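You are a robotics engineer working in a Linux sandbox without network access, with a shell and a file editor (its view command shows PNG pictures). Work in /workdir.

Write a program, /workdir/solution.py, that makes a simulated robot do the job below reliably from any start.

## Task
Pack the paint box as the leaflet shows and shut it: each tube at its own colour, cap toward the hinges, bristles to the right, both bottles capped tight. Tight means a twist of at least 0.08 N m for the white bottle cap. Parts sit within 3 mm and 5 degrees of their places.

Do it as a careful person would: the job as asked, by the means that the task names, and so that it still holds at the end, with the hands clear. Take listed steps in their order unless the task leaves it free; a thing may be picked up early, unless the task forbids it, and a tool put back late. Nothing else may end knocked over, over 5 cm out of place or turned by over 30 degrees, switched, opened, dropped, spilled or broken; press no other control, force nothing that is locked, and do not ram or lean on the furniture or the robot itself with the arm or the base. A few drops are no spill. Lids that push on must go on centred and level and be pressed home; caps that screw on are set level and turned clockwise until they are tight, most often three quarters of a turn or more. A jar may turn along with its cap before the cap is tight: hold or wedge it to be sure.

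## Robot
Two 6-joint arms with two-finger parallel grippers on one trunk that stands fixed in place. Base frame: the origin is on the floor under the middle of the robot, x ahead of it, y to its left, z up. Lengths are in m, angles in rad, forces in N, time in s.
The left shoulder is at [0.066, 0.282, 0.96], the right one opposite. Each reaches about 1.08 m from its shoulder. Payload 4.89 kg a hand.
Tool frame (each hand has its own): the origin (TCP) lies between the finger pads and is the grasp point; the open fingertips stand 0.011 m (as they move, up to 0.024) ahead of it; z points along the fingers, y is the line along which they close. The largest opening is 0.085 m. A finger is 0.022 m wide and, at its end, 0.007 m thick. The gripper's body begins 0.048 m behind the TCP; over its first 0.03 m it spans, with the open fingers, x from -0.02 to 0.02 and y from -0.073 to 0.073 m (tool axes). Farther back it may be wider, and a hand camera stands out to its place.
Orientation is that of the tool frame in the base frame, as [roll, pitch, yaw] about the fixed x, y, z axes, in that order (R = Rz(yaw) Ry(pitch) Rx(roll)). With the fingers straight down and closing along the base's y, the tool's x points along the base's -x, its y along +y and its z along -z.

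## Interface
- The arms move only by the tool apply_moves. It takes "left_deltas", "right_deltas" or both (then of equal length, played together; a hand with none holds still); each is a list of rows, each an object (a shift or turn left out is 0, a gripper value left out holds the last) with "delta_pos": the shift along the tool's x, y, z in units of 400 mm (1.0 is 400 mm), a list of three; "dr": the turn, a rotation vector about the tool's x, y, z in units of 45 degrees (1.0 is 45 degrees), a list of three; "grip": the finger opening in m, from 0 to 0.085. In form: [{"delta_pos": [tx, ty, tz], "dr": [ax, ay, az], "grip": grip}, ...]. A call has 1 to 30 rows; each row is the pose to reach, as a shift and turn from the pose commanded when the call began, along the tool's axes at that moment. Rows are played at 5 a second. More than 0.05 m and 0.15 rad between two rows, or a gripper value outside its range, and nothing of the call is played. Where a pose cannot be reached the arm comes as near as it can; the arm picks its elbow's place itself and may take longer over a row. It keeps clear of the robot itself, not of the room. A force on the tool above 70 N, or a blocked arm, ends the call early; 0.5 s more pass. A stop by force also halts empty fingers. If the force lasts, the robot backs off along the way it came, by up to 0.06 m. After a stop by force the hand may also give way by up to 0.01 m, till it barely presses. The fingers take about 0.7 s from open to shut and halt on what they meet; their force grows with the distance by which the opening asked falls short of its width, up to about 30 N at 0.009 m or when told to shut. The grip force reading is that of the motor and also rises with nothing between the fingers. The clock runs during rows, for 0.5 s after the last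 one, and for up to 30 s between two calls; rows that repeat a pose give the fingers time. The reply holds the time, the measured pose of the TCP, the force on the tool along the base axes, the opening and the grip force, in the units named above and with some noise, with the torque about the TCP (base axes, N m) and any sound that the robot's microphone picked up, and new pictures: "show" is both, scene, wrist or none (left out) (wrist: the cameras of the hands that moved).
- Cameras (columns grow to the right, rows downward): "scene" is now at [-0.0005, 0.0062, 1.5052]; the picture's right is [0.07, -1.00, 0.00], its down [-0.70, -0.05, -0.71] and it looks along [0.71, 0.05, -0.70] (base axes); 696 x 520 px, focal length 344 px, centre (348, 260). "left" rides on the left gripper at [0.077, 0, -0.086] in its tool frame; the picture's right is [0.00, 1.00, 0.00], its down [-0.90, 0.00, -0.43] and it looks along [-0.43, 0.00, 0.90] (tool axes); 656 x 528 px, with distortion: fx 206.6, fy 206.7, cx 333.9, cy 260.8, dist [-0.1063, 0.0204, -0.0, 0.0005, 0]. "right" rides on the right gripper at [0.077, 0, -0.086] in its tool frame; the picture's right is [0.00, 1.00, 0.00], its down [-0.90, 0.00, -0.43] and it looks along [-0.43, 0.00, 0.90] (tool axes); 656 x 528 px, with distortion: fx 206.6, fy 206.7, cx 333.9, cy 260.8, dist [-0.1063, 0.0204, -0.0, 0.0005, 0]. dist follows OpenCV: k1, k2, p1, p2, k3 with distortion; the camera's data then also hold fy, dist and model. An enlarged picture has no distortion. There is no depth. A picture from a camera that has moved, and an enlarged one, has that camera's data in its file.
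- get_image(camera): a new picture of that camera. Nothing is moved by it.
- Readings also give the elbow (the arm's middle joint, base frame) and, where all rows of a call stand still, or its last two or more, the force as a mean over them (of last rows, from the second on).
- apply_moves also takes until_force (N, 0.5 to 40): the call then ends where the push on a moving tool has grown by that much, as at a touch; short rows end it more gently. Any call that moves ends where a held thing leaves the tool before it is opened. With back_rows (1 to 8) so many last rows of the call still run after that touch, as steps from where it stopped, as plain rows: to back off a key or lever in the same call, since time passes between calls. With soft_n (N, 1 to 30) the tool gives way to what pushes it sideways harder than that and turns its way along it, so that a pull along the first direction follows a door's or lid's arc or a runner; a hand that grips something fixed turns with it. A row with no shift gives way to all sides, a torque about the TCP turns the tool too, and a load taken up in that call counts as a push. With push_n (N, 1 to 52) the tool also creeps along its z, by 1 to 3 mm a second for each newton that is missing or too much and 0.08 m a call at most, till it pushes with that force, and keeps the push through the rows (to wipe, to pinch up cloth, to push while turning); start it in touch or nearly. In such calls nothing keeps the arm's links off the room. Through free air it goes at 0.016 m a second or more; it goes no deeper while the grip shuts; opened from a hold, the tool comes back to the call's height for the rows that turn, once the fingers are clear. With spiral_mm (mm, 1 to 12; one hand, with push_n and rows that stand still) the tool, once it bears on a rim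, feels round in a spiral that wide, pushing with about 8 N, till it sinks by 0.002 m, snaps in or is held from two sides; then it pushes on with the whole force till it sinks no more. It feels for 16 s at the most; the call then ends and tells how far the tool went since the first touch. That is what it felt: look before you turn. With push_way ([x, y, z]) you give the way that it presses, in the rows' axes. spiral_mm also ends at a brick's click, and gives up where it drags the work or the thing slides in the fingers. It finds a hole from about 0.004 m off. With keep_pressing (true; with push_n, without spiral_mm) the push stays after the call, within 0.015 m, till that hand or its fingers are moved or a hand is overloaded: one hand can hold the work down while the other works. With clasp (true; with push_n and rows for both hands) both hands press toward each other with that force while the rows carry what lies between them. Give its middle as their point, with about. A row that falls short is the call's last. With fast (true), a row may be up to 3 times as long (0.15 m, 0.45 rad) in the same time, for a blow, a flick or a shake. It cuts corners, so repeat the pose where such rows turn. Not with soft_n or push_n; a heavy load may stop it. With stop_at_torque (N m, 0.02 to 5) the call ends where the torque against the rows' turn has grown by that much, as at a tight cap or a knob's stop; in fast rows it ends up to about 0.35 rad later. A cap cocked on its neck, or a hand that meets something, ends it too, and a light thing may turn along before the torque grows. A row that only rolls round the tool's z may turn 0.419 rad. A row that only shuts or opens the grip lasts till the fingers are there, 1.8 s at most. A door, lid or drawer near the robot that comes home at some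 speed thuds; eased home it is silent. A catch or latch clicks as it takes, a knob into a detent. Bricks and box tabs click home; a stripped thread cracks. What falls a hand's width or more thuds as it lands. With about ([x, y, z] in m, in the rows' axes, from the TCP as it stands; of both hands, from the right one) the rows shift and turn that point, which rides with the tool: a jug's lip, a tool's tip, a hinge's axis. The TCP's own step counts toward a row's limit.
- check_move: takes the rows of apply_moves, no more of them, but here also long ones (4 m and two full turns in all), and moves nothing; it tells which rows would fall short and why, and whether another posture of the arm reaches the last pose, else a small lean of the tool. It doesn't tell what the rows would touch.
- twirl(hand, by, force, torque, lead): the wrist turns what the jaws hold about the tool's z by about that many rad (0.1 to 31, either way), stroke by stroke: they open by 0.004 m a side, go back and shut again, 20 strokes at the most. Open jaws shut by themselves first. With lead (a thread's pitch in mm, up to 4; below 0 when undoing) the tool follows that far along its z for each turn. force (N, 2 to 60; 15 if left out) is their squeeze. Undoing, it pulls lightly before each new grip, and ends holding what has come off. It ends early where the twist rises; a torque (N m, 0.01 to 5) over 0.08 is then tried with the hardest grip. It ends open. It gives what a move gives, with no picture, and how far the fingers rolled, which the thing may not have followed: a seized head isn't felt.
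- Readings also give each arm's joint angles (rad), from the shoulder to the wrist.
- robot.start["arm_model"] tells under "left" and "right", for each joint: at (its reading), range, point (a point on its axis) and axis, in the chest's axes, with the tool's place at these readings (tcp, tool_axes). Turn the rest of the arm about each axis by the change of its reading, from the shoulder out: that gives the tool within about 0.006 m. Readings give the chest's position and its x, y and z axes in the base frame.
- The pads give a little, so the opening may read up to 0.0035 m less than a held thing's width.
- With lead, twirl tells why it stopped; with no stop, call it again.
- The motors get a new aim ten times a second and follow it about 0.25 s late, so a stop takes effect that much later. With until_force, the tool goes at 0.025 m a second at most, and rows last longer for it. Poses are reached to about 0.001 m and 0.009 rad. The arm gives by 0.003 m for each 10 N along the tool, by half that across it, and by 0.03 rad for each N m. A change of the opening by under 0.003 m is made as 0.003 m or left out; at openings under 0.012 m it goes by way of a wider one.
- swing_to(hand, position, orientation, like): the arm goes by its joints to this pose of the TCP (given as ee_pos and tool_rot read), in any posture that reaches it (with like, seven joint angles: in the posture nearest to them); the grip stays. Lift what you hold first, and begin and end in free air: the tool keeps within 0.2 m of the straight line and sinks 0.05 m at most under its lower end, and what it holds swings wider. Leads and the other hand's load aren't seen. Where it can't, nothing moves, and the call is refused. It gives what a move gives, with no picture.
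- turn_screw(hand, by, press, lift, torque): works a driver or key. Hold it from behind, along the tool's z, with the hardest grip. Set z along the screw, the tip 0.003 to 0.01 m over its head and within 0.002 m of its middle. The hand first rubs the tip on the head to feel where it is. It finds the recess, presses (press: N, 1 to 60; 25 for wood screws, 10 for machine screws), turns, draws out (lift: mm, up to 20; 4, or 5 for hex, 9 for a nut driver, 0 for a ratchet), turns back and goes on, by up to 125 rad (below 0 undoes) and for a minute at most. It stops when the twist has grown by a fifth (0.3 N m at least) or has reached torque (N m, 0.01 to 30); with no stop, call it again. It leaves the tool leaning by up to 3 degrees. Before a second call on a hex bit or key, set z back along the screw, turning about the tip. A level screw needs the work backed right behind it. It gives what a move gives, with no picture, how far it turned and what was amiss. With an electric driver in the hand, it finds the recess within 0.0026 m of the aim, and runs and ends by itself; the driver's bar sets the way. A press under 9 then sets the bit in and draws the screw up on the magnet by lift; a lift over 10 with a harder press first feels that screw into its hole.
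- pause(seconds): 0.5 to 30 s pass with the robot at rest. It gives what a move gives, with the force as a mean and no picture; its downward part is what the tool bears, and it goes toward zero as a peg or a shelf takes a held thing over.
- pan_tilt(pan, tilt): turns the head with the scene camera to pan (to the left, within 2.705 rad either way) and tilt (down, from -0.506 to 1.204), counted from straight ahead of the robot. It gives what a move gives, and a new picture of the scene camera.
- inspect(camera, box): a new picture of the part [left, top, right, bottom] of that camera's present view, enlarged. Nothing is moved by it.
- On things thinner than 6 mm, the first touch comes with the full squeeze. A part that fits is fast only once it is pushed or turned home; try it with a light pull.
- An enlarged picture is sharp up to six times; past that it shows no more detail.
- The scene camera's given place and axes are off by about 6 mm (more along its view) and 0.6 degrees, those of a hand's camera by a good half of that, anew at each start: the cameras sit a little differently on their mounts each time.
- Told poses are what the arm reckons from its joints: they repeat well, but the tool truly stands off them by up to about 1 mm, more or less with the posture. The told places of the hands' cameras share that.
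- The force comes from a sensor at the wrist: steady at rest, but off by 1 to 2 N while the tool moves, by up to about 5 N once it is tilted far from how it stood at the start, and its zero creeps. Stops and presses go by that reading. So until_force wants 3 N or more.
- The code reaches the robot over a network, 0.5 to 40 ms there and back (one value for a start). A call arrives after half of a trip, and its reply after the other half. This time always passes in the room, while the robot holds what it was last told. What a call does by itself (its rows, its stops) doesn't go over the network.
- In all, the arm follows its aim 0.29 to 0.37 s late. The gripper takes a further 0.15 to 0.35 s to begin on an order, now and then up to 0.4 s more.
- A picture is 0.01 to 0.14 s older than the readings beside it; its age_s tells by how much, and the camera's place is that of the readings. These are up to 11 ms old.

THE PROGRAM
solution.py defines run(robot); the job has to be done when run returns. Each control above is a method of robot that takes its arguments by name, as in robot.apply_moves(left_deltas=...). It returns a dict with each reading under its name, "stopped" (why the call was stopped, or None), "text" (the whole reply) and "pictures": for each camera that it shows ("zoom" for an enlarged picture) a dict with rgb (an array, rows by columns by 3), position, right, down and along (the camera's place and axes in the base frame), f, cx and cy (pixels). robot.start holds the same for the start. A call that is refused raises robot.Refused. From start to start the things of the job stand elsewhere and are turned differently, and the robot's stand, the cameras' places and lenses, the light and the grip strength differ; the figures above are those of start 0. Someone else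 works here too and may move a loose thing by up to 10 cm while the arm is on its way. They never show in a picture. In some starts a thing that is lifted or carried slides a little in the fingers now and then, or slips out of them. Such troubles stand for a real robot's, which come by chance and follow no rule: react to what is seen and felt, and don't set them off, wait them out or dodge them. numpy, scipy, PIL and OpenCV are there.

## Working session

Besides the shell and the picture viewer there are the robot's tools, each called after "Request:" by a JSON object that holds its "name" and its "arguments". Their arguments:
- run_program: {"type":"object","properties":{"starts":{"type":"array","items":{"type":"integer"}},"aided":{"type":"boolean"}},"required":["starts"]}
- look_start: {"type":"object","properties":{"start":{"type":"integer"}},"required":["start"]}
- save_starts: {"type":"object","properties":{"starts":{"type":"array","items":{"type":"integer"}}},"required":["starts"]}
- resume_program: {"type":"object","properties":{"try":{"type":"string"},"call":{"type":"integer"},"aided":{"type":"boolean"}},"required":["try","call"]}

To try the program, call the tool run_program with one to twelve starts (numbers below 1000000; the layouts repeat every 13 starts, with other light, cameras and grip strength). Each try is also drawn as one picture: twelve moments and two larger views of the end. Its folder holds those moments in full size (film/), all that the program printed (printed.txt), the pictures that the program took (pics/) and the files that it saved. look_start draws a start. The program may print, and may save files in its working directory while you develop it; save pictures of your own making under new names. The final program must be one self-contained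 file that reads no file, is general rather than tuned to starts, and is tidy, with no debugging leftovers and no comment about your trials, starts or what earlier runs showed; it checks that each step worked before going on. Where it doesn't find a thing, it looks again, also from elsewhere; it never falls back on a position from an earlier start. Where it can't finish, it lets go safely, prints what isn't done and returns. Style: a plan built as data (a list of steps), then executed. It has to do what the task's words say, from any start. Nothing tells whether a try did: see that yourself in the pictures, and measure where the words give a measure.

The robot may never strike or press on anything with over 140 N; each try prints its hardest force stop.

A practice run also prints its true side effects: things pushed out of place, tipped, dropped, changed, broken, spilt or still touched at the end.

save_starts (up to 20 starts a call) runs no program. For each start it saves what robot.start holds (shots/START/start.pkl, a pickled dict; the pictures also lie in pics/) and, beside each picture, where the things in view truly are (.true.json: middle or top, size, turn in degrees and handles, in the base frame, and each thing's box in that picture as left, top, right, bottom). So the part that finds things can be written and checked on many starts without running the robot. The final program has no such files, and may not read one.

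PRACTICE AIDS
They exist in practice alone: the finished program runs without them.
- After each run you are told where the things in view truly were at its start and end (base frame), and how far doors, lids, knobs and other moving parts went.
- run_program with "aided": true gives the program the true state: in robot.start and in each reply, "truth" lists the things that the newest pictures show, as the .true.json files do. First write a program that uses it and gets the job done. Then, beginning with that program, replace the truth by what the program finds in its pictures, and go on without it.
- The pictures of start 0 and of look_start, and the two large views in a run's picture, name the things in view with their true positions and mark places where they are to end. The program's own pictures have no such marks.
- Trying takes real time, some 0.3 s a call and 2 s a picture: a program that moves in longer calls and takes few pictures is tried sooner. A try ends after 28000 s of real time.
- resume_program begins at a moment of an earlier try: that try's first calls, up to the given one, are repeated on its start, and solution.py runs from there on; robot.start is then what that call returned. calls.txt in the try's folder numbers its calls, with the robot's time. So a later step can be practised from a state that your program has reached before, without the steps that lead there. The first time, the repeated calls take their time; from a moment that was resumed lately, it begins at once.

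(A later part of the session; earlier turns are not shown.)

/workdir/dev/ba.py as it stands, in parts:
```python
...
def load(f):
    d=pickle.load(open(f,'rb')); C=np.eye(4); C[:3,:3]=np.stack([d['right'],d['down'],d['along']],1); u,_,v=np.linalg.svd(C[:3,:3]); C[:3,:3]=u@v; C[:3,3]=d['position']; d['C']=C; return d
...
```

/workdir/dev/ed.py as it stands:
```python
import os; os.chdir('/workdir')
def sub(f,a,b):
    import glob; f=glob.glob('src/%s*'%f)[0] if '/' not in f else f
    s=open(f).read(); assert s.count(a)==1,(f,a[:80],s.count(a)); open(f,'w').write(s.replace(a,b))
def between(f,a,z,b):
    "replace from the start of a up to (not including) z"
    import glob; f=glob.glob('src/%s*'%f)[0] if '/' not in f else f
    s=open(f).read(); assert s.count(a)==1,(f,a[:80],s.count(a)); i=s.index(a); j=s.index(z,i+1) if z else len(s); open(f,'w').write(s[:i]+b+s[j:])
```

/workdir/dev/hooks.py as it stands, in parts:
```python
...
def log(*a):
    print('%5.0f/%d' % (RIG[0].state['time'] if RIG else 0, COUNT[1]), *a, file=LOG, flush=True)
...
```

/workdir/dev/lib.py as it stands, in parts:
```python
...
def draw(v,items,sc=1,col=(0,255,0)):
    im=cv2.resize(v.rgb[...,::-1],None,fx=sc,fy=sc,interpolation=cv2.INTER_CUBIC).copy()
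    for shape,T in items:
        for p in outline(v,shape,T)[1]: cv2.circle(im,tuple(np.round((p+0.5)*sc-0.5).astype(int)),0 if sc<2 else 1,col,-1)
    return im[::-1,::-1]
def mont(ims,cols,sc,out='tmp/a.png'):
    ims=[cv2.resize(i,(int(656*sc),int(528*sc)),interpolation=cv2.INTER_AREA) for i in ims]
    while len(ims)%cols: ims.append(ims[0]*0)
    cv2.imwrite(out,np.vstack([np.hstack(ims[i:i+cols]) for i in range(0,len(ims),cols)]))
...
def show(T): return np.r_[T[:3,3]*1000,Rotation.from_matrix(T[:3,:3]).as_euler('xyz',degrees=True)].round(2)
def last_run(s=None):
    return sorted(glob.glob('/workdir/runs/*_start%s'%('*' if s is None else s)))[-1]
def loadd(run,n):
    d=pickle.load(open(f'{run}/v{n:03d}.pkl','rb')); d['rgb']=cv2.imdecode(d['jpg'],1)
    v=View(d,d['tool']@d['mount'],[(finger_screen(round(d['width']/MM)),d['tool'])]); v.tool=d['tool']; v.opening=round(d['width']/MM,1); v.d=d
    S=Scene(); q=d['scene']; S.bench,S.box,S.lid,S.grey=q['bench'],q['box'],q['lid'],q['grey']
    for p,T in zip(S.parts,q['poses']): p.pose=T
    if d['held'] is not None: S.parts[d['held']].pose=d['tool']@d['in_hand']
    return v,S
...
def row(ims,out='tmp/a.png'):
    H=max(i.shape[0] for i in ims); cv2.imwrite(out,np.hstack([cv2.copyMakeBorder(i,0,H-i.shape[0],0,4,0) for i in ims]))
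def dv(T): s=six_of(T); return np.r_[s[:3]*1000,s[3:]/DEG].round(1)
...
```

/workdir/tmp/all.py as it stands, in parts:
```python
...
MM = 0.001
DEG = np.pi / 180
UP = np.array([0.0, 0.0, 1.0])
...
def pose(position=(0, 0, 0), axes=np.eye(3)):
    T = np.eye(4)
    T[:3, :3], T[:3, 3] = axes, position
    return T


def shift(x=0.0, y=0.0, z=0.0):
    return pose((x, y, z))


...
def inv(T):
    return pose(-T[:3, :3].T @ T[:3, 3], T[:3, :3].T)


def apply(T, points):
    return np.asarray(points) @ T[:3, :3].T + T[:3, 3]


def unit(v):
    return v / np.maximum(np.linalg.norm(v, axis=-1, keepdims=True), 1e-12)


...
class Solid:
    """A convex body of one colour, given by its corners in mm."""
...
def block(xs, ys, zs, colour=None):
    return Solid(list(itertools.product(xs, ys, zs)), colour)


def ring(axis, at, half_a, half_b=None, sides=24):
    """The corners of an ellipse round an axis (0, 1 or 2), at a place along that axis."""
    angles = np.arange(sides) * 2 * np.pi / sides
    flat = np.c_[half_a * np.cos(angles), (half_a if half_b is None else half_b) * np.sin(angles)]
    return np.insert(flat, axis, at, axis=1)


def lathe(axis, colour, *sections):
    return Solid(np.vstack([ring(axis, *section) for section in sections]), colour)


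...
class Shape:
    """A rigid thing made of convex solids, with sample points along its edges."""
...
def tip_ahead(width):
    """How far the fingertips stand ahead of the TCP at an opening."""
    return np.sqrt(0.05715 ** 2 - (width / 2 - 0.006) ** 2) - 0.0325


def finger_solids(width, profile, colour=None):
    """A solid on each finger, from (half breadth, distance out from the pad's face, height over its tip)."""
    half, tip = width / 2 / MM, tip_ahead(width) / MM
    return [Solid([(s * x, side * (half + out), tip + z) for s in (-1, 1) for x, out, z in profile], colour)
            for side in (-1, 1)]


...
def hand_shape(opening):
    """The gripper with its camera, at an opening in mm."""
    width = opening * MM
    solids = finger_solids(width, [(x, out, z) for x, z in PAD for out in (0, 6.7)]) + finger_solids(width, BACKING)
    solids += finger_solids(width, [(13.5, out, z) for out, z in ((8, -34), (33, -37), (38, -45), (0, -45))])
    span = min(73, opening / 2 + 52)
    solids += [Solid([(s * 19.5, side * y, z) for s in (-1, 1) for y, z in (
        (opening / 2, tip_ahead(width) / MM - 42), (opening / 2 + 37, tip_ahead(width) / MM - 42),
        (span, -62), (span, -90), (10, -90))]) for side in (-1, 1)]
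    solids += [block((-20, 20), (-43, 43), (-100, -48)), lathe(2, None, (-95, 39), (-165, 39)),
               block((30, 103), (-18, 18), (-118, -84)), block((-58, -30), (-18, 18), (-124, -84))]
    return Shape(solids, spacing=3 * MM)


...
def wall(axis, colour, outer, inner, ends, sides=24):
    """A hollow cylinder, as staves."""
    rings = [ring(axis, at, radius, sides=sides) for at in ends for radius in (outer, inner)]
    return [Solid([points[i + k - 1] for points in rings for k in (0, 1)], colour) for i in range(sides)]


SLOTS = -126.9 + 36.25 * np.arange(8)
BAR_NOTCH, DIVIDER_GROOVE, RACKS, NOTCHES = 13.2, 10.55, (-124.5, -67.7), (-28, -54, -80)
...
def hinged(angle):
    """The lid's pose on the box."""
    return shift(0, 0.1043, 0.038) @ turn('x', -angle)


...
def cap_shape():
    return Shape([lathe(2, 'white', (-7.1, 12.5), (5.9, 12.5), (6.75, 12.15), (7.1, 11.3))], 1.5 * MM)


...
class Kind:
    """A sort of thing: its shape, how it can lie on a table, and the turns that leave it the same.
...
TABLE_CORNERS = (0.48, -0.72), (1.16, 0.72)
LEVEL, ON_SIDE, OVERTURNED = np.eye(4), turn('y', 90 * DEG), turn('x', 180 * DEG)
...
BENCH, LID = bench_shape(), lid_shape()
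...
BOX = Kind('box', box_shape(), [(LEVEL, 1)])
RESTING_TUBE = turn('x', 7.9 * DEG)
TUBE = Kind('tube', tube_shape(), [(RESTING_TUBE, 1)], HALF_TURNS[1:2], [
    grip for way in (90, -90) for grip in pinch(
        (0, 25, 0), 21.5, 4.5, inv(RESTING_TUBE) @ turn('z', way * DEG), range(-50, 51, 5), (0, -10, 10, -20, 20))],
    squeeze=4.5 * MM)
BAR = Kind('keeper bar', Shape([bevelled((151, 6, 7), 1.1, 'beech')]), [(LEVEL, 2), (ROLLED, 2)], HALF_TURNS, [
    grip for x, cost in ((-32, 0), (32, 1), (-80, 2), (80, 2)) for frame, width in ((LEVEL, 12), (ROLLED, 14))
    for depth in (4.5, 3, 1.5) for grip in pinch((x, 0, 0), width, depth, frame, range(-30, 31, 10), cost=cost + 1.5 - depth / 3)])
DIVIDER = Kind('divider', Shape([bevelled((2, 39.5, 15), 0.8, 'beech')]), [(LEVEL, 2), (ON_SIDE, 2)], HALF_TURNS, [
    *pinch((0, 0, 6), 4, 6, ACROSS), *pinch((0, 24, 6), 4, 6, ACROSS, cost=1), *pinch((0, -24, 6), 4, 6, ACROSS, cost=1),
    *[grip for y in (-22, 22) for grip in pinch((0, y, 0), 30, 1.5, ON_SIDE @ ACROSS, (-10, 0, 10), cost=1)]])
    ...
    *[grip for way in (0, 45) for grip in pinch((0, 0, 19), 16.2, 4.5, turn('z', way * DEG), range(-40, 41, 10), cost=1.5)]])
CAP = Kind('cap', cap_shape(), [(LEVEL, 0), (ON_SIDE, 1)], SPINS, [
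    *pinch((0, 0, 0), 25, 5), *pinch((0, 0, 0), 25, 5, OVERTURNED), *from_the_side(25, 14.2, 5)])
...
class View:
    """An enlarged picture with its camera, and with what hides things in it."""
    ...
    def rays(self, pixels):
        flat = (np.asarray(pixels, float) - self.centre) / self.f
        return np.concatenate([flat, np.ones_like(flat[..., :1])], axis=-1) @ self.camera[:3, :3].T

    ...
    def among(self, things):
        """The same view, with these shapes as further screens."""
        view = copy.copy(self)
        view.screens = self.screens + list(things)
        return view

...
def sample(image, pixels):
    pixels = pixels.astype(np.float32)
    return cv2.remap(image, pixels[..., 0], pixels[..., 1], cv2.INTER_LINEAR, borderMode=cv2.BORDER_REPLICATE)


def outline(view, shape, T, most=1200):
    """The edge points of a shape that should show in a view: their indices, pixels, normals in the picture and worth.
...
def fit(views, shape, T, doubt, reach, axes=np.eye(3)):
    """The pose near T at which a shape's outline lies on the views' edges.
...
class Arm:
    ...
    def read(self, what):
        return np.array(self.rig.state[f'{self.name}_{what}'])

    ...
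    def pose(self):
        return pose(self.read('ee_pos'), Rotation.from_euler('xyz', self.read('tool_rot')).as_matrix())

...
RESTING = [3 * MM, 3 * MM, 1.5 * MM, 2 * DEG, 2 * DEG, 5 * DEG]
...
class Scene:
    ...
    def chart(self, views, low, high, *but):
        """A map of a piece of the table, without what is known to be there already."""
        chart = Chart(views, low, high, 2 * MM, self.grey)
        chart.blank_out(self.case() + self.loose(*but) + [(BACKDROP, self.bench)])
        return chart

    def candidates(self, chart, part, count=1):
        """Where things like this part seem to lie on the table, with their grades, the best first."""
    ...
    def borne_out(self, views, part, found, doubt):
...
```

```bash
cd /workdir && cat > tmp/v.py <<'E'
exec(open('dev/lib.py').read())
run=last_run(4)
mont([loadd(run,n)[0].rgb[::-1,::-1,::-1] for n in range(6,19)],5,0.5)
ims=[]
for n in range(19,23):
    v,S=loadd(run,n); T,w=pickle.load(open(f'{run}/r{n:03d}.pkl','rb')); v.screens=[]
    ims.append(draw(v,[(hand_shape(round(w/MM)),T)],1))
mont(ims,2,1.1,'tmp/b.png')
E
python tmp/v.py
```

```text
(no output)
```

View /workdir/tmp/a.png

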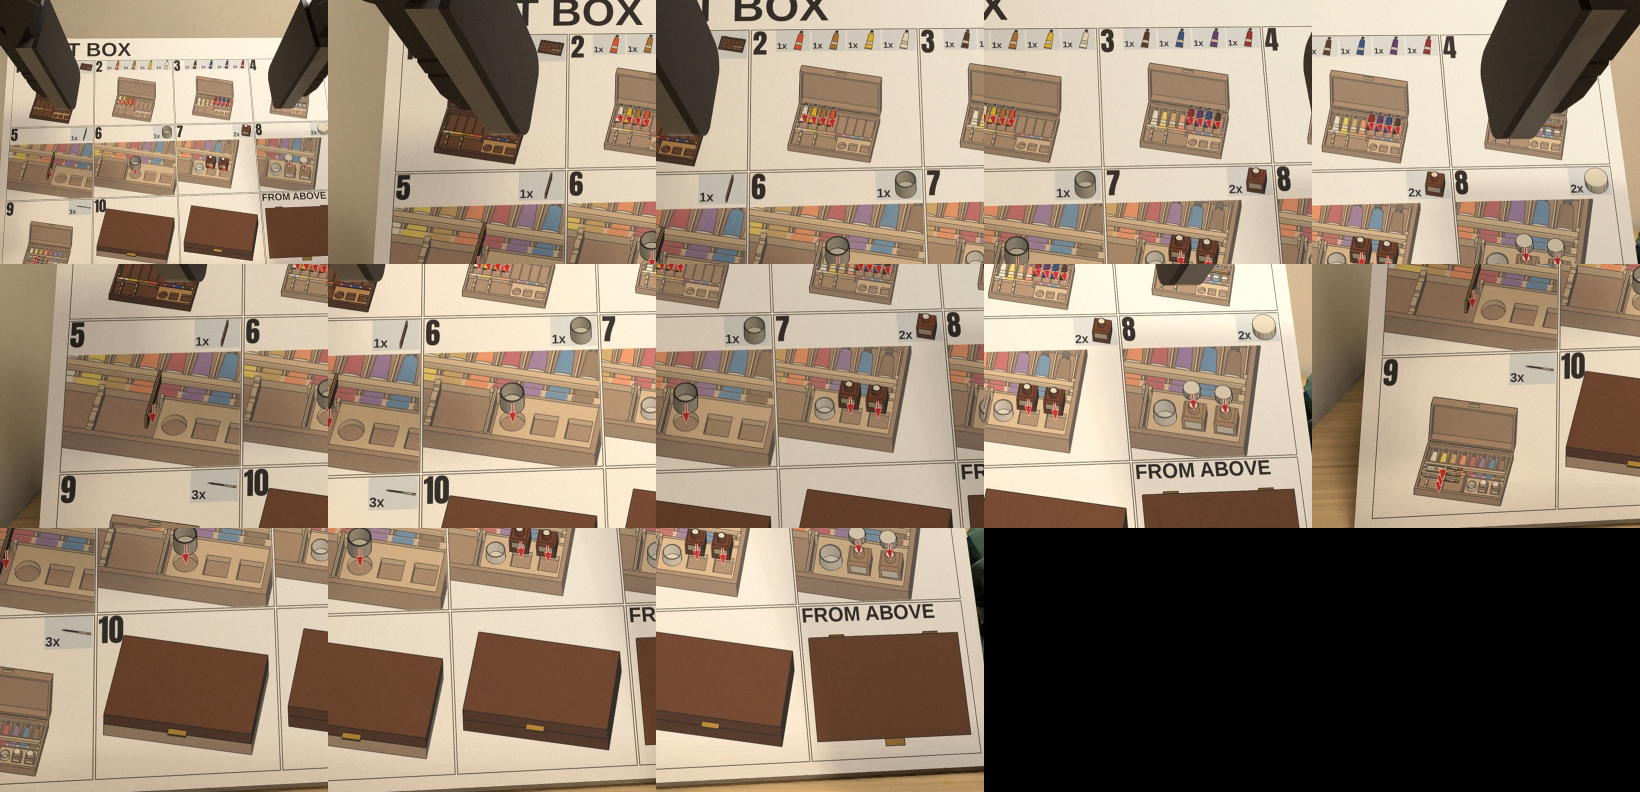

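View /workdir/tmp/b.png

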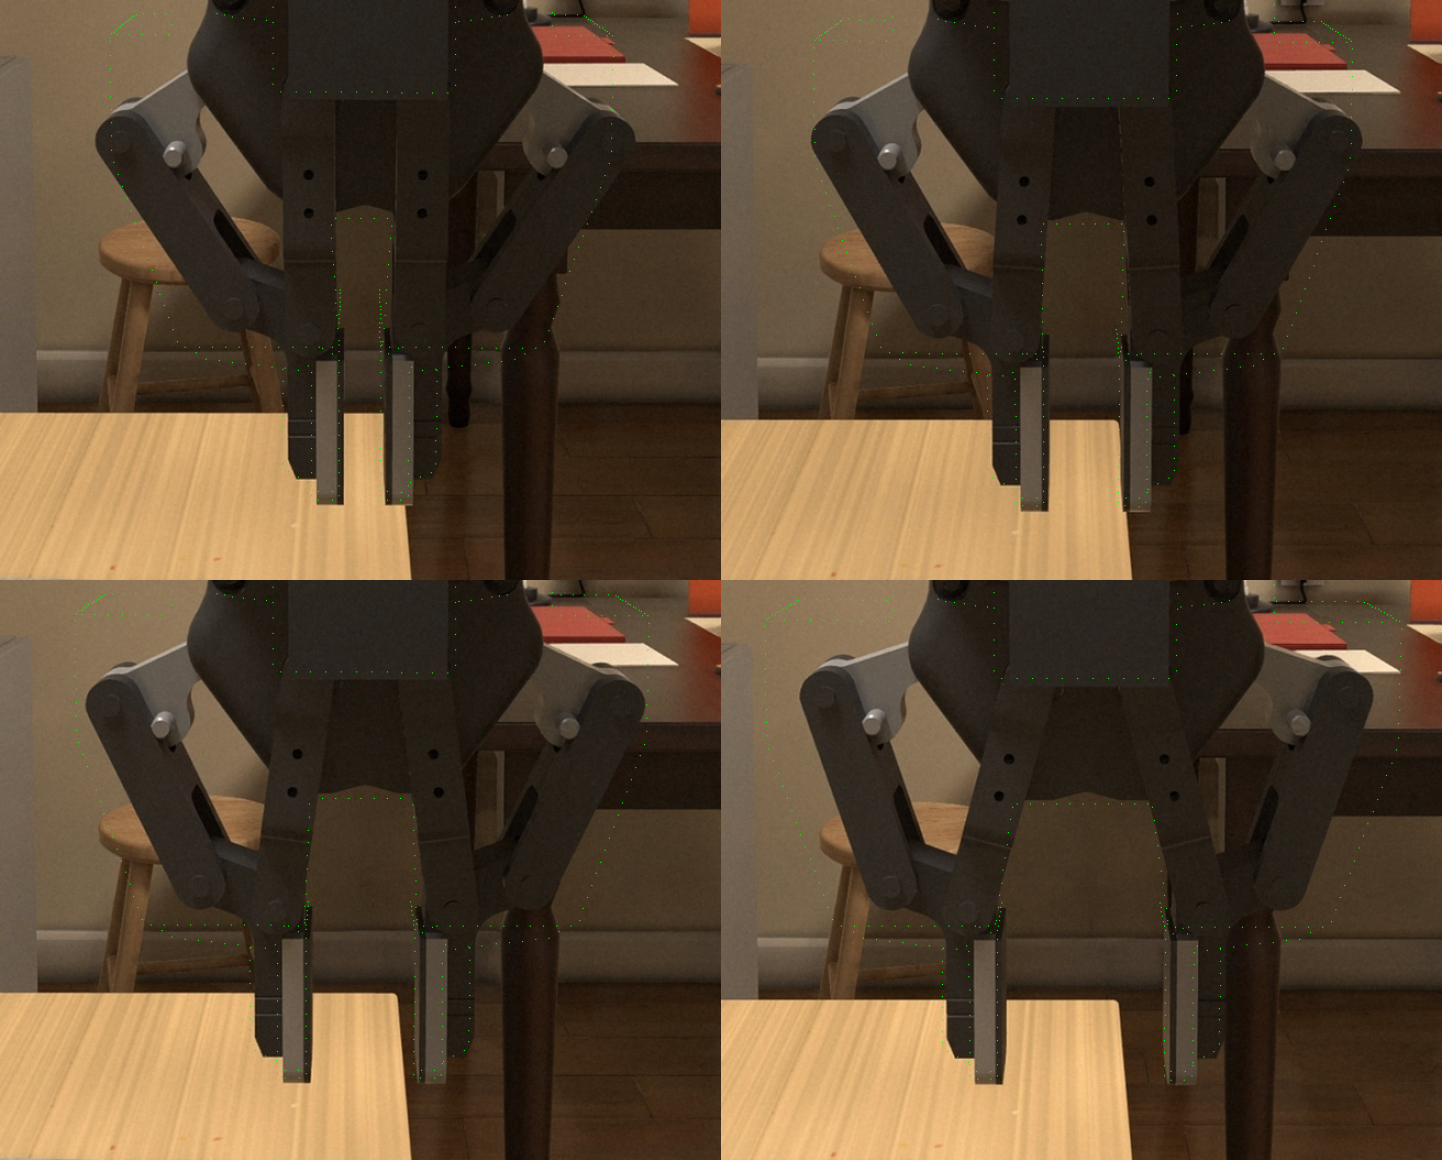

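```bash
cd /workdir && cat > tmp/v.py <<'E'
exec(open('dev/lib.py').read())
run=last_run(4)
def bp(n,pts,x):
    v,S=loadd(run,n); T,w=pickle.load(open(f'{run}/r{n:03d}.pkl','rb')); k=n-19
    p=(np.array(pts,float)-(721*(k%2),580*(k//2)))/1.1; p=np.array([655,527])-p
    e=apply(inv(T),v.camera[:3,3]); r=v.rays(p)@T[:3,:3]; q=e+r*((x*MM*np.sign(e[0])-e[0])/r[:,:1])
    print(round(w*1000),[(round(abs(a[1])*1000-w*500,1),round((a[2]-tip_ahead(w))*1000,1)) for a in q], 'abs',(abs(q[0,1])*1000).round(1),(q[0,2]*1000).round(1))
bp(19,[(96,143),(220,322),(235,332),(285,352),(288,462),(298,478),(317,503)],11)
bp(19,[(635,143),(511,322),(496,332),(445,352),(438,462),(428,478),(413,503)],11)
bp(21,[(86,707),(180,898),(198,908),(250,930)],11); bp(21,[(645,707),(548,898),(530,908),(478,930)],11)
bp(22,[(800,695),(877,897),(895,908),(945,930)],11); bp(22,[(1374,695),(1297,897),(1278,908),(1226,930)],11)
ims=[loadd(run,n)[0].rgb[::-1,::-1,::-1] for n in (12,15)]
row([cv2.resize(ims[0][150:430,180:560],None,fx=2.6,fy=2.6,interpolation=cv2.INTER_CUBIC),cv2.resize(ims[1][320:500,190:430],None,fx=4,fy=4,interpolation=cv2.INTER_CUBIC)])
E
python tmp/v.py
```

```text
10 [(np.float64(57.1), np.float64(-88.0)), (np.float64(28.3), np.float64(-45.0)), (np.float64(24.7), np.float64(-42.6)), (np.float64(12.9), np.float64(-37.7)), (np.float64(12.2), np.float64(-10.6)), (np.float64(9.8), np.float64(-6.6)), (np.float64(5.2), np.float64(-0.4))] abs 62.1 -63.4
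10 [(np.float64(59.2), np.float64(-88.4)), (np.float64(30.8), np.float64(-45.2)), (np.float64(27.2), np.float64(-42.7)), (np.float64(15.2), np.float64(-37.8)), (np.float64(13.7), np.float64(-10.7)), (np.float64(11.4), np.float64(-6.7)), (np.float64(7.8), np.float64(-0.4))] abs 64.2 -63.7
26 [(np.float64(51.3), np.float64(-91.4)), (np.float64(29.7), np.float64(-45.5)), (np.float64(25.5), np.float64(-43.1)), (np.float64(13.2), np.float64(-37.7))] abs 64.3 -67.2
26 [(np.float64(53.5), np.float64(-91.7)), (np.float64(31.5), np.float64(-45.7)), (np.float64(27.3), np.float64(-43.3)), (np.float64(15.0), np.float64(-37.9))] abs 66.5 -67.5
40 [(np.float64(45.9), np.float64(-94.4)), (np.float64(28.4), np.float64(-46.0)), (np.float64(24.2), np.float64(-43.3)), (np.float64(12.4), np.float64(-38.0))] abs 65.9 -71.4
40 [(np.float64(48.1), np.float64(-94.7)), (np.float64(31.0), np.float64(-46.2)), (np.float64(26.6), np.float64(-43.5)), (np.float64(14.3), np.float64(-38.1))] abs 68.1 -71.8
```

View /workdir/tmp/a.png

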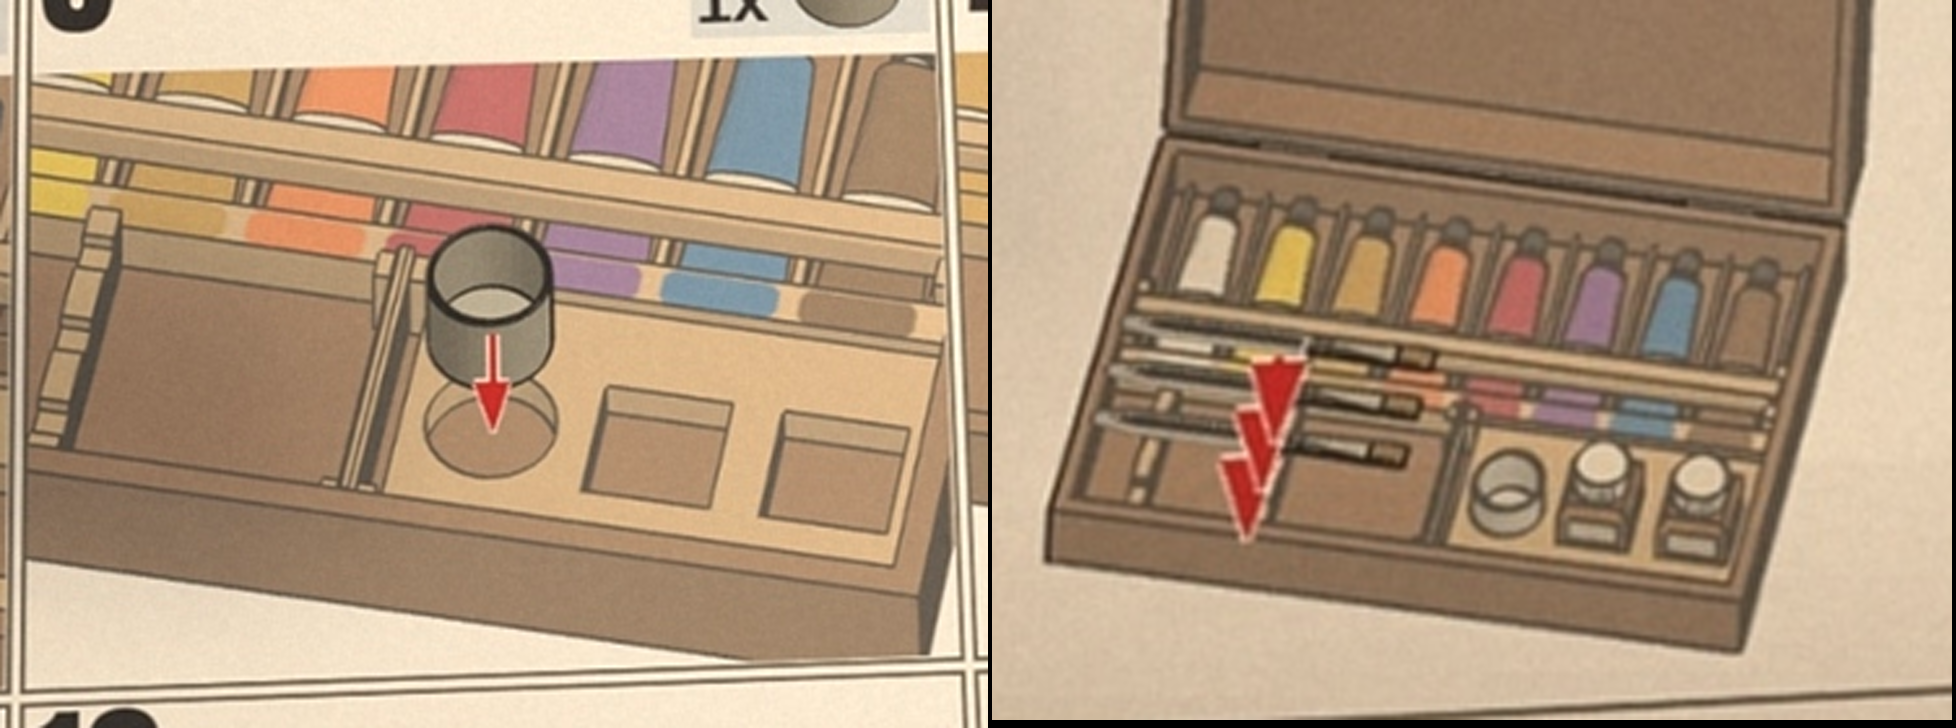

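```bash
cd /workdir && cp tmp/a.png tmp/leaf.png && cat > tmp/v.py <<'E'
exec(open('dev/lib.py').read())
from scipy.optimize import least_squares
im=cv2.imread('tmp/leaf.png')
def cam(pairs):
    X=np.array([p[0] for p in pairs],float); U=np.array([p[1] for p in pairs],float); H=np.c_[X,np.ones(len(X))]
    A=np.linalg.lstsq(H,U,rcond=None)[0]
    def proj(x,P): P=np.atleast_2d(P); h=np.c_[P,np.ones(len(P))]; q=(h@x[:8].reshape(4,2)); c=U.mean(0); return c+(q-c)/(1+((q-c)@x[8:10])[:,None]*1e-4)
    r=least_squares(lambda x:(proj(x,X)-U).ravel(),np.r_[A.ravel(),0,0]); print('res',r.fun.round(1)); return lambda P:proj(r.x,P)
p9=cam([((-160,-102,38),(1050,508)),((-160,-102,0),(1046,562)),((160,-102,38),(1745,598)),((160,-102,0),(1741,653)),((-160,102,38),(1168,138)),((160,102,38),(1845,224)),((40.4,-54,36),(1508,481))])
r=least_squares(lambda x:np.r_[[p9([(x[0]+s*72.5,y,x[1])])[0]-u for s,y,u in ((1,-28,(1437,360)),(1,-54,(1423,407)),(1,-80,(1409,457)),(-1,-28,(1125,322)),(-1,-54,(1110,370)),(-1,-80,(1096,418)))]].ravel(),[-72,70]); print('brush',r.x,r.fun.round(1))
p6=cam([((160,-102,38),(919,597)),((160,-102,0),(917,655)),((83.7-16.6,-37.4,18),(609,387)),((83.7+16.6,-37.4,18),(733,402)),((83.7+16.6,-70.6,18),(710,507)),((83.7-16.6,-70.6,18),(583,491)),((129.5-16.6,-37.4,18),(786,411)),((129.5+16.6,-37.4,18),(909,427)),((129.5+16.6,-70.6,18),(888,533)),((129.5-16.6,-70.6,18),(760,516)),((83.7-16.6,-37.4,6),(611,413)),((129.5-16.6,-37.4,6),(788,437)),((-67.7-3.45,-14,31),(93,208)),((10.55,-14.5,36),(408,248))][:1]+[((83.7-16.6,-37.4,18),(609,387)),((83.7+16.6,-37.4,18),(733,402)),((83.7+16.6,-70.6,18),(710,507)),((83.7-16.6,-70.6,18),(583,491)),((129.5-16.6,-37.4,18),(786,411)),((129.5+16.6,-37.4,18),(909,427)),((129.5+16.6,-70.6,18),(888,533)),((129.5-16.6,-70.6,18),(760,516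)),((83.7-16.6,-37.4,6),(611,413)),((129.5-16.6,-37.4,6),(788,437)),((-67.7-3.45,-14,31),(93,208)),((10.55,-14.5,36),(408,248))])
def dot(p,P,c):
    for q in p(P): cv2.circle(im,tuple(np.round(q).astype(int)),1,c,-1)
for x in SLOTS:
    T=shift(x*MM,.0465,.0123)@RESTING_TUBE
    for p in (p9,p6):
        for y,a,b in ((42.8,5.7,5.7),(27.1,10,10),(-9.8,12.5,4.9)):
            r_=ring(1,y,a,b); P=apply(T,r_[r_[:,2]>=0]*MM)/MM
            if p is p9 or (p(P)[:,0]<980).all(): dot(p,P,(0,255,0))
bar=np.array([(x,BAR_NOTCH+y,z) for x in np.arange(-150,151,6) for y,z in ((6,36.3),(-6,36.3),(-6,22.3))]); dot(p6,bar,(255,0,0)); dot(p9,bar,(255,0,0))
cv2.imwrite('tmp/a.png',im)
E
python tmp/v.py
```

```text
res [ 0.5  0.6 -0.4 -0.1 -1.2  1.2  0.3  0.2 -0.5  0.4  0.2  0.2  1.  -2.5]
brush [-74.31  77.67] [-1.1  1.3 -1.1  1.9 -1.2 -0.2  1.4 -0.4  1.5 -1.1  0.5 -1.5]
res [-1.3 -0.2 -0.5 -1.4  2.7  1.7  1.9  1.6 -1.2 -0.3 -2.4 -0.5  0.1  1.3  1.2 -0.   0.9 -0.7 -0.3 -1.  -1.4 -0.2 -0.2  1.4  0.5 -1.5]
```

View /workdir/tmp/a.png

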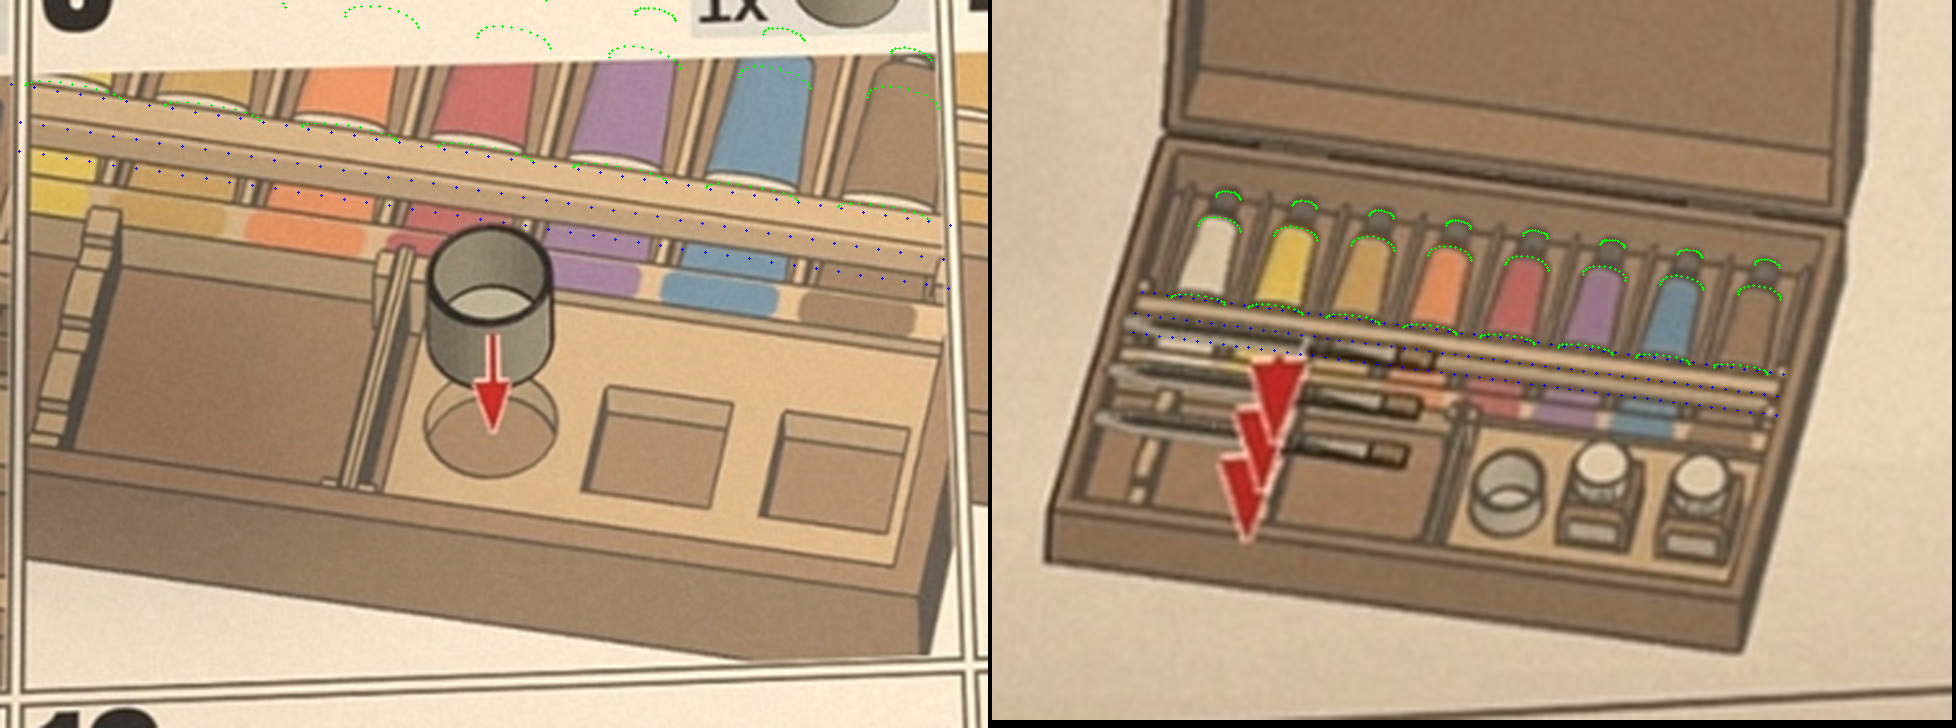

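```bash
cd /workdir && cat >> tmp/v.py <<'E'
from scipy.optimize import minimize
im=cv2.imread('tmp/leaf.png'); g=np.log(cv2.cvtColor(im,cv2.COLOR_BGR2GRAY).astype(np.float32)+5)
def dark(s): return cv2.GaussianBlur(g,(0,0),3*s)-cv2.GaussianBlur(g,(0,0),s)
for name,p,roi in (('9',p9,(1000,100,1950,700)),('6',p6,(40,85,925,640))):
    G=np.array(list(itertools.product((-60,50,150),(-100,0,60),(0,38))),float); U=p(G)
    J=np.array([p(np.eye(3)[i]*10+(40,-30,20))[0]-p([(40,-30,20)])[0] for i in range(3)]); d=unit(np.cross(J[:,0],J[:,1])); d*=np.sign(d[2]); print('view dir',d)
    z=-d; x=unit(np.cross(z,UP)); V=View({'rgb':np.zeros((900,900,3),np.uint8),'f':20000,'cx':450,'cy':450},pose(d*10,np.stack([x,np.cross(z,x),z],1)))
    tubes=[(TUBE.shape,shift(x*MM,.0465,.0123)@RESTING_TUBE) for x in SLOTS]; bar=(BAR.shape,shift(0,BAR_NOTCH*MM,.0293))
    others=[bar,(DIVIDER.shape,shift(.01055,-.054,.021))]
    def pts(shape,T,scr):
        i=outline(V.among(scr),shape,T,9999)[0]; P=apply(T,shape.points[i])/MM; q=p(P); return P[(q[:,0]>roi[0])&(q[:,0]<roi[2])&(q[:,1]>roi[1])&(q[:,1]<roi[3])]
    B=pts(BOX.shape,np.eye(4),tubes+others); TP=np.vstack([pts(*t,[(BOX.shape,np.eye(4)),bar]) for t in tubes]); BP=pts(*bar,[(BOX.shape,np.eye(4))])
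    def pr(x,P): 
        h=np.c_[P/(150,100,38),np.ones(len(P)),P[:,0]*P[:,1]/15000,(P[:,1]/100)**2]; return p(P)+h@x.reshape(6,2)
    x=np.zeros(12)
    for s in (5,3,2):
        D=dark(s); x=minimize(lambda x:-sample(D,pr(x,B)[None]).mean()*100+1e-4*x@x,x,method='Powell').x
    print(name,x.round(1)); D=dark(2)
    for lab,P in (('cap',TP[TP[:,1]>76]),('mid',TP[(TP[:,1]>30)&(TP[:,1]<40)]),('all',TP),('bar',BP)):
        if len(P): print(lab,len(P),[(dy,int(1000*sample(D,pr(x,P+(0,dy,0))[None]).mean())) for dy in range(-4,6)])
    for q in pr(x,B): cv2.circle(im,tuple(np.round(q).astype(int)),1,(255,0,0),-1)
    for q in pr(x,TP): cv2.circle(im,tuple(np.round(q).astype(int)),1,(0,255,0),-1)
cv2.imwrite('tmp/a.png',im)
E
python tmp/v.py
```

```text
res [ 0.5  0.6 -0.4 -0.1 -1.2  1.2  0.3  0.2 -0.5  0.4  0.2  0.2  1.  -2.5]
brush [-74.31  77.67] [-1.1  1.3 -1.1  1.9 -1.2 -0.2  1.4 -0.4  1.5 -1.1  0.5 -1.5]
res [-1.3 -0.2 -0.5 -1.4  2.7  1.7  1.9  1.6 -1.2 -0.3 -2.4 -0.5  0.1  1.3  1.2 -0.   0.9 -0.7 -0.3 -1.  -1.4 -0.2 -0.2  1.4  0.5 -1.5]
view dir [ 0.11 -0.59  0.8 ]
9 [ 0.7  1.6 -0.3 -1.8 -0.8  4.4 -0.6 -2.5  0.8  1.2  1.2 -1.7]
cap 331 [(-4, 58), (-3, 92), (-2, 108), (-1, 103), (0, 80), (1, 49), (2, 19), (3, -1), (4, -10), (5, -10)]
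mid 288 [(-4, 108), (-3, 152), (-2, 160), (-1, 138), (0, 87), (1, 19), (2, -43), (3, -77), (4, -76), (5, -53)]
all 2499 [(-4, 30), (-3, 38), (-2, 41), (-1, 45), (0, 48), (1, 48), (2, 42), (3, 29), (4, 11), (5, -6)]
bar 782 [(-4, -110), (-3, -79), (-2, -17), (-1, 59), (0, 116), (1, 127), (2, 92), (3, 35), (4, -21), (5, -67)]
view dir [ 0.15 -0.55  0.82]
6 [  0.8  -1.7   9.5 -15.3  12.9   4.4  -8.2  -7.1  17.9  -4.4  36.6 -12.7]
cap 1 [(-4, 119), (-3, 218), (-2, 210), (-1, 125), (0, 58), (1, -12), (2, -106), (3, -115), (4, -73), (5, -39)]
mid 248 [(-4, -13), (-3, -114), (-2, 4), (-1, 97), (0, 28), (1, -12), (2, -8), (3, -2), (4, 2), (5, 6)]
all 1363 [(-4, 0), (-3, -17), (-2, 0), (-1, 17), (0, 28), (1, 14), (2, 12), (3, 22), (4, -2), (5, -4)]
bar 471 [(-4, -9), (-3, -18), (-2, -45), (-1, -7), (0, 92), (1, 31), (2, -19), (3, -7), (4, -4), (5, -6)]
```

View /workdir/tmp/a.png

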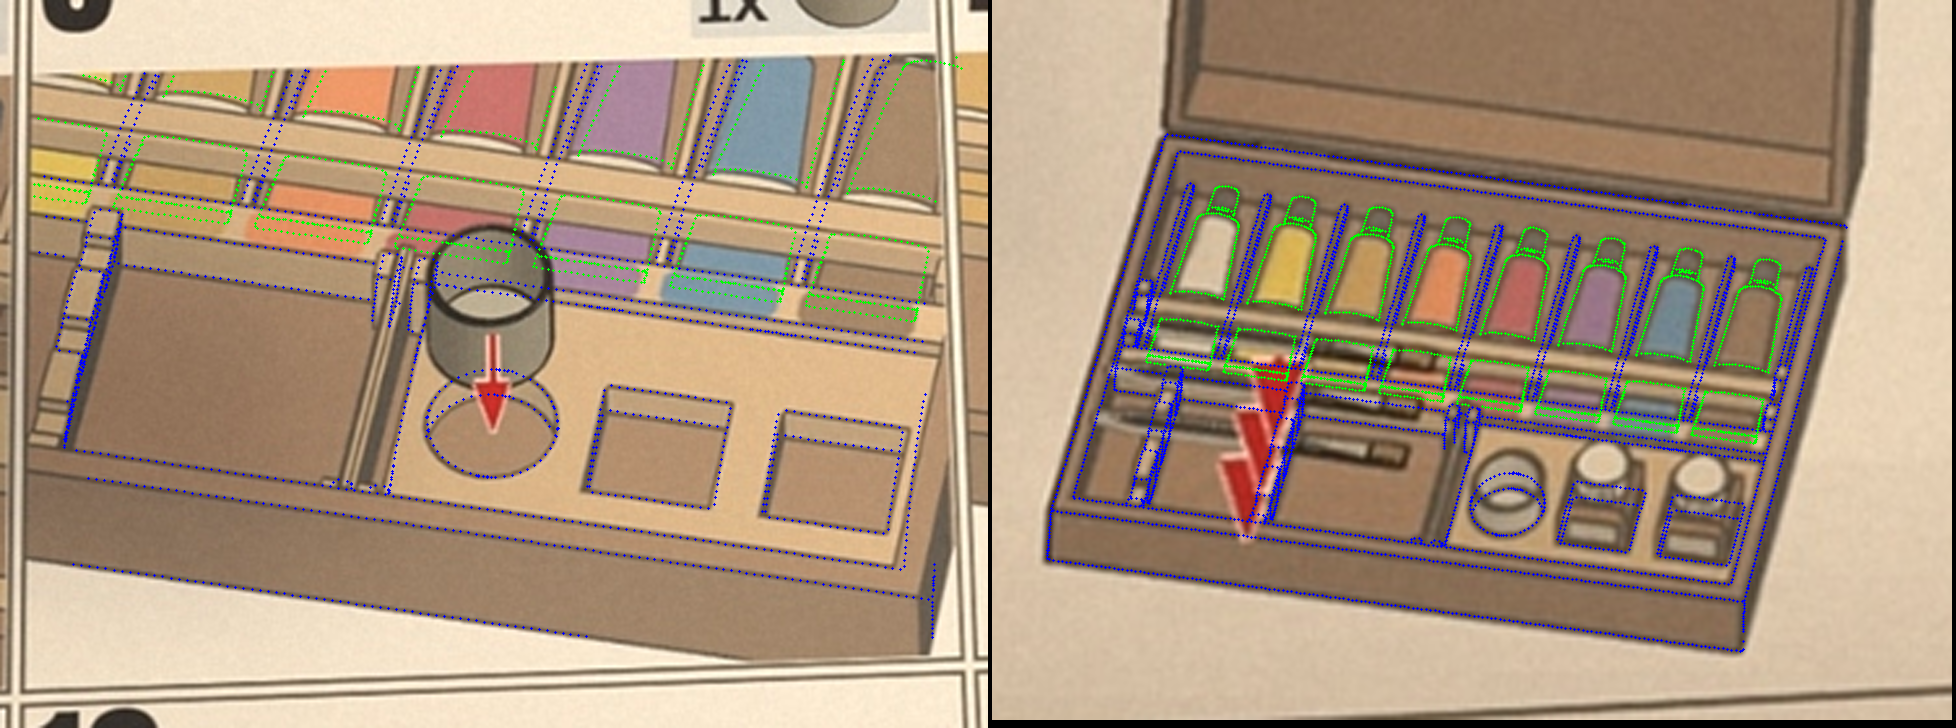

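```bash
cd /workdir
cat dev/t16.py dev/t14.py; ls tmp/*.pkl | head -20; ls runs/009_start8
```

```text
exec(open('dev/lib.py').read())
for s in map(int,sys.argv[1:]):
    t=truth(s); t0=time.time(); S=Scene()
    V=[loadv(f'runs/009_start{s}/{f}.pkl') for f in ('s0l','s1l','s2r','s3r')]; P=[loadv(f'runs/009_start{s}/{f}.pkl') for f in ('pl','pr')]
    S.find_bench(V); S.find_box(V)
    for vs,p in zip((V[:2],V[2:]),P):
        p.screens=[]; p.opening=round(p.width/MM,1); m=calibrate(vs,p,S.box)
    ok=S.refit_box(V,5*MM); S.find_bench(V); S.refit_lid(V); t1=time.time()-t0
    oc=S.borne_out; log=[]
    def bo(views,part,found,doubt):
        k=oc(views,part,found,doubt); n=sum(p.kind is part.kind for p in S.parts); log.append(part.kind.name[-6:]+' '+'/'.join('%.0f'%(100*m) for m,_ in k[n-1:n+1])); return k
    S.borne_out=bo; S.find_parts(V); bad=[]
    for a in t[1:]:
        n=a['name'].split(); c=[p for p in S.parts if p.name.split()[-1]==n[-1] and p.pose is not None and (n[-1]!='tube' or p.paint==n[1])]
        d=min([np.linalg.norm(p.pose[:3,3]-a['centre']) for p in c]+[9])
        if d>.004: bad.append('%s %.0f'%(a['name'],d*1000))
    print(s,ok,'box',(S.box[:2,3]-t[0]['centre'][:2])*1000,'lid %.1f'%(S.lid/DEG),S.grey,'t %.0f %.0f'%(t1,time.time()-t0),*log,bad,flush=True)
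exec(open('dev/lib.py').read())
class Fake:
    def __init__(s,st): s.start=pickle.load(open(f'shots/{st}/start.pkl','rb'))
def scene_of(s):
    t=truth(s); S=Scene(); S.bench=bench_of(t)@shift(y=-.0045); S.box=pose([*t[0]['centre'][:2],.752])@turn('z',t[0]['yaw']*DEG)
    if abs(t[0]['yaw']+90)>20: S.box=S.bench@shift(y=-.01)
    bo=iter(S.bottles)
    for a in t[1:]:
        n=a['name'].split(); T=pose(a['centre'])@turn('z',a['yaw']*DEG)@turn('x',a['tilt']*DEG)
        if n[-1]=='tube': S.tubes[n[1]].pose=T
        elif n[-1]=='bottle': next(bo).pose=T
        elif n[-1]!='brush': p=getattr(S,n[-1]); p.pose=S.squared(p.kind,T)
    for p,y in zip(S.brushes,(-.0455,-.0855,-.1255)): p.pose=S.bench@shift(.305,y,.0165)
    if abs(t[0]['yaw']+90)>20: S.bar.pose=S.bench@shift(0,-.215,-.005)
    return S
def tell(h):
    y,l=yaw_and_lean(h.tool); return '%s%s(%.2f,%.2f) y%.0f l%.0f/%.0f o%.0f c%.1f'%(h.arm.name[0],'^'*h.station.airborne,*h.tool[:2,3],y/DEG,*(l/DEG),(h.opening-h.grip.width)/MM,h.cost+h.station.cost*h.station.final)
if __name__=='__main__':
  for s in map(int,sys.argv[1:]):
    R=Rig(Fake(s)); S=scene_of(s); print('--',s)
    jobs=[(p,shift(x*MM,.046,.0123)@RESTING_TUBE,[(dx,dz) for dx in (0,1,-1) for dz in (2.6,3.5,5)]) for p,x in zip(S.tubes.values(),SLOTS)]
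    jobs+=[(S.bar,shift(0,.0132,.0293),[(0,0)]),(S.divider,shift(.01055,-.054,.021),[(0,0)]),(S.dipper,shift(.0404,-.054,.021),[(0,0)])]
    jobs+=[(p,shift(x*MM,-.054,.031),[(0,0)]) for p,x in zip(S.bottles,SOCKETS[1:])]+[(p,shift(-.072,y*MM,.0303),[(0,0),(0,3)]) for p,y in zip(S.brushes,NOTCHES)]
    for p,seat,opts in jobs:
        t0=time.time(); H=Route(S,R.arms,p,[Station(S.box@shift(dx*MM,0,dz*MM)@seat,abs(dx)+dz*.4,True) for dx,dz in opts]).holds(); p.pose=S.box@seat
        if s==2 or not H or len(H)>2 or time.time()-t0>3: print(p.name,'%.1fs'%(time.time()-t0),*[tell(h) for h in H or []],sep=' | ')
tmp/eye.pkl
tmp/mounts.pkl
calls.txt
film
film.png
pics
pl.pkl
pr.pkl
printed.txt
s0l.pkl
s1l.pkl
s2r.pkl
s3r.pkl
solution.py
yl.pkl
yr.pkl
```

```bash
cd /workdir && python - <<'E'
exec(open('dev/ed.py').read())
between('20',"    solids += finger_solids(width, [(13.5, out, z) for out, z in ((8, -34)","    solids += [block((-20, 20), (-43, 43)",
'''    half, tip, knuckle = opening / 2, tip_ahead(width) / MM, min(68.5, 62.5 + opening / 8)
    outer = [(half + out, tip + z) for out, z in ((0, -37), (14, -37.5), (26.5, -42.5), (30.5, -45.5))]
    links = ((13.5, outer + [(knuckle, -60 - opening / 4), (knuckle, -80), (38, -90)]),
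             (19.5, [(half, tip - 36), (half + 13.5, tip - 36), (22, -85), (6, -85)]))
    solids += [Solid([(s * breadth, side * y, z) for s in (-1, 1) for y, z in corners])
               for breadth, corners in links for side in (-1, 1)]
''')
sub('25',"return Shape([lathe(2, 'white', (-7.1, 12.5), (5.9, 12.5), (6.75, 12.15), (7.1, 11.3))], 1.5 * MM)",
"return Shape(wall(2, 'white', 12.5, 9, (-7.1, 5)) + [lathe(2, 'white', (5, 12.5), (5.9, 12.5), (6.75, 12.15), (7.1, 11.3))], 1.5 * MM)")
sub('25',"CAP = Kind('cap', cap_shape(), [(LEVEL, 0), (ON_SIDE, 1)]","CAP = Kind('cap', cap_shape(), [(LEVEL, 0), (OVERTURNED, 0), (ON_SIDE, 1)]")
E
cat > tmp/v.py <<'E'
exec(open('dev/lib.py').read())
run='runs/014_start4'; ims=[]
for n in (29,30,31):
    v,S=loadd(run,n); b=fit([v.among([(LID,S.box@hinged(S.lid))])],BOX.shape,S.box,[3*MM,3*MM,1*MM,1e-4,1e-4,.01],3*MM) if n>29 else S.box; print(dv(inv(S.box)@b))
    ims.append(draw(v,[(LID,b@hinged(95.5*DEG if n==29 else 0))]+[(BOX.shape,b)]*(n>29),1))
row(ims)
vs=[loadd('runs/012_start4',n)[0] for n in (1,2,4,5)]; v,S=loadd('runs/012_start4',7)
for a,k in zip(vs,(7,7,48,48)): a.camera=a.tool@loadd('runs/012_start4',k)[0].d['mount']
T=S.bench@shift(.395,.0845,.015); print(show(T)); S.divider.pose=None
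print([(round(m,2),show(U)[:3]) for m,U in S.borne_out(vs,S.divider,[(1,T)],RESTING)])
print([(round(m,2),show(U)[:3]) for m,U in S.candidates(S.chart(vs,*TABLE_CORNERS),S.divider)[:4]])
E
python tmp/v.py
```

```text
[0. 0. 0. 0. 0. 0.]
[-0.   2.5  0.5 -0.  -0.   0.3]
[-0.   1.5  1.2 -0.  -0.   0.3]
[ 895.72 -278.31  767.      0.      0.    -91.87]
[(np.float64(0.44), array([ 897.78, -278.93,  765.21]))]
[(np.float64(0.41), array([667.46, 205.6 , 755.18])), (np.float64(0.33), array([673.05, 401.48, 755.13])), (np.float64(0.33), array([657.03, -97.  , 767.  ])), (np.float64(0.31), array([587.2 , 309.85, 754.25]))]
```

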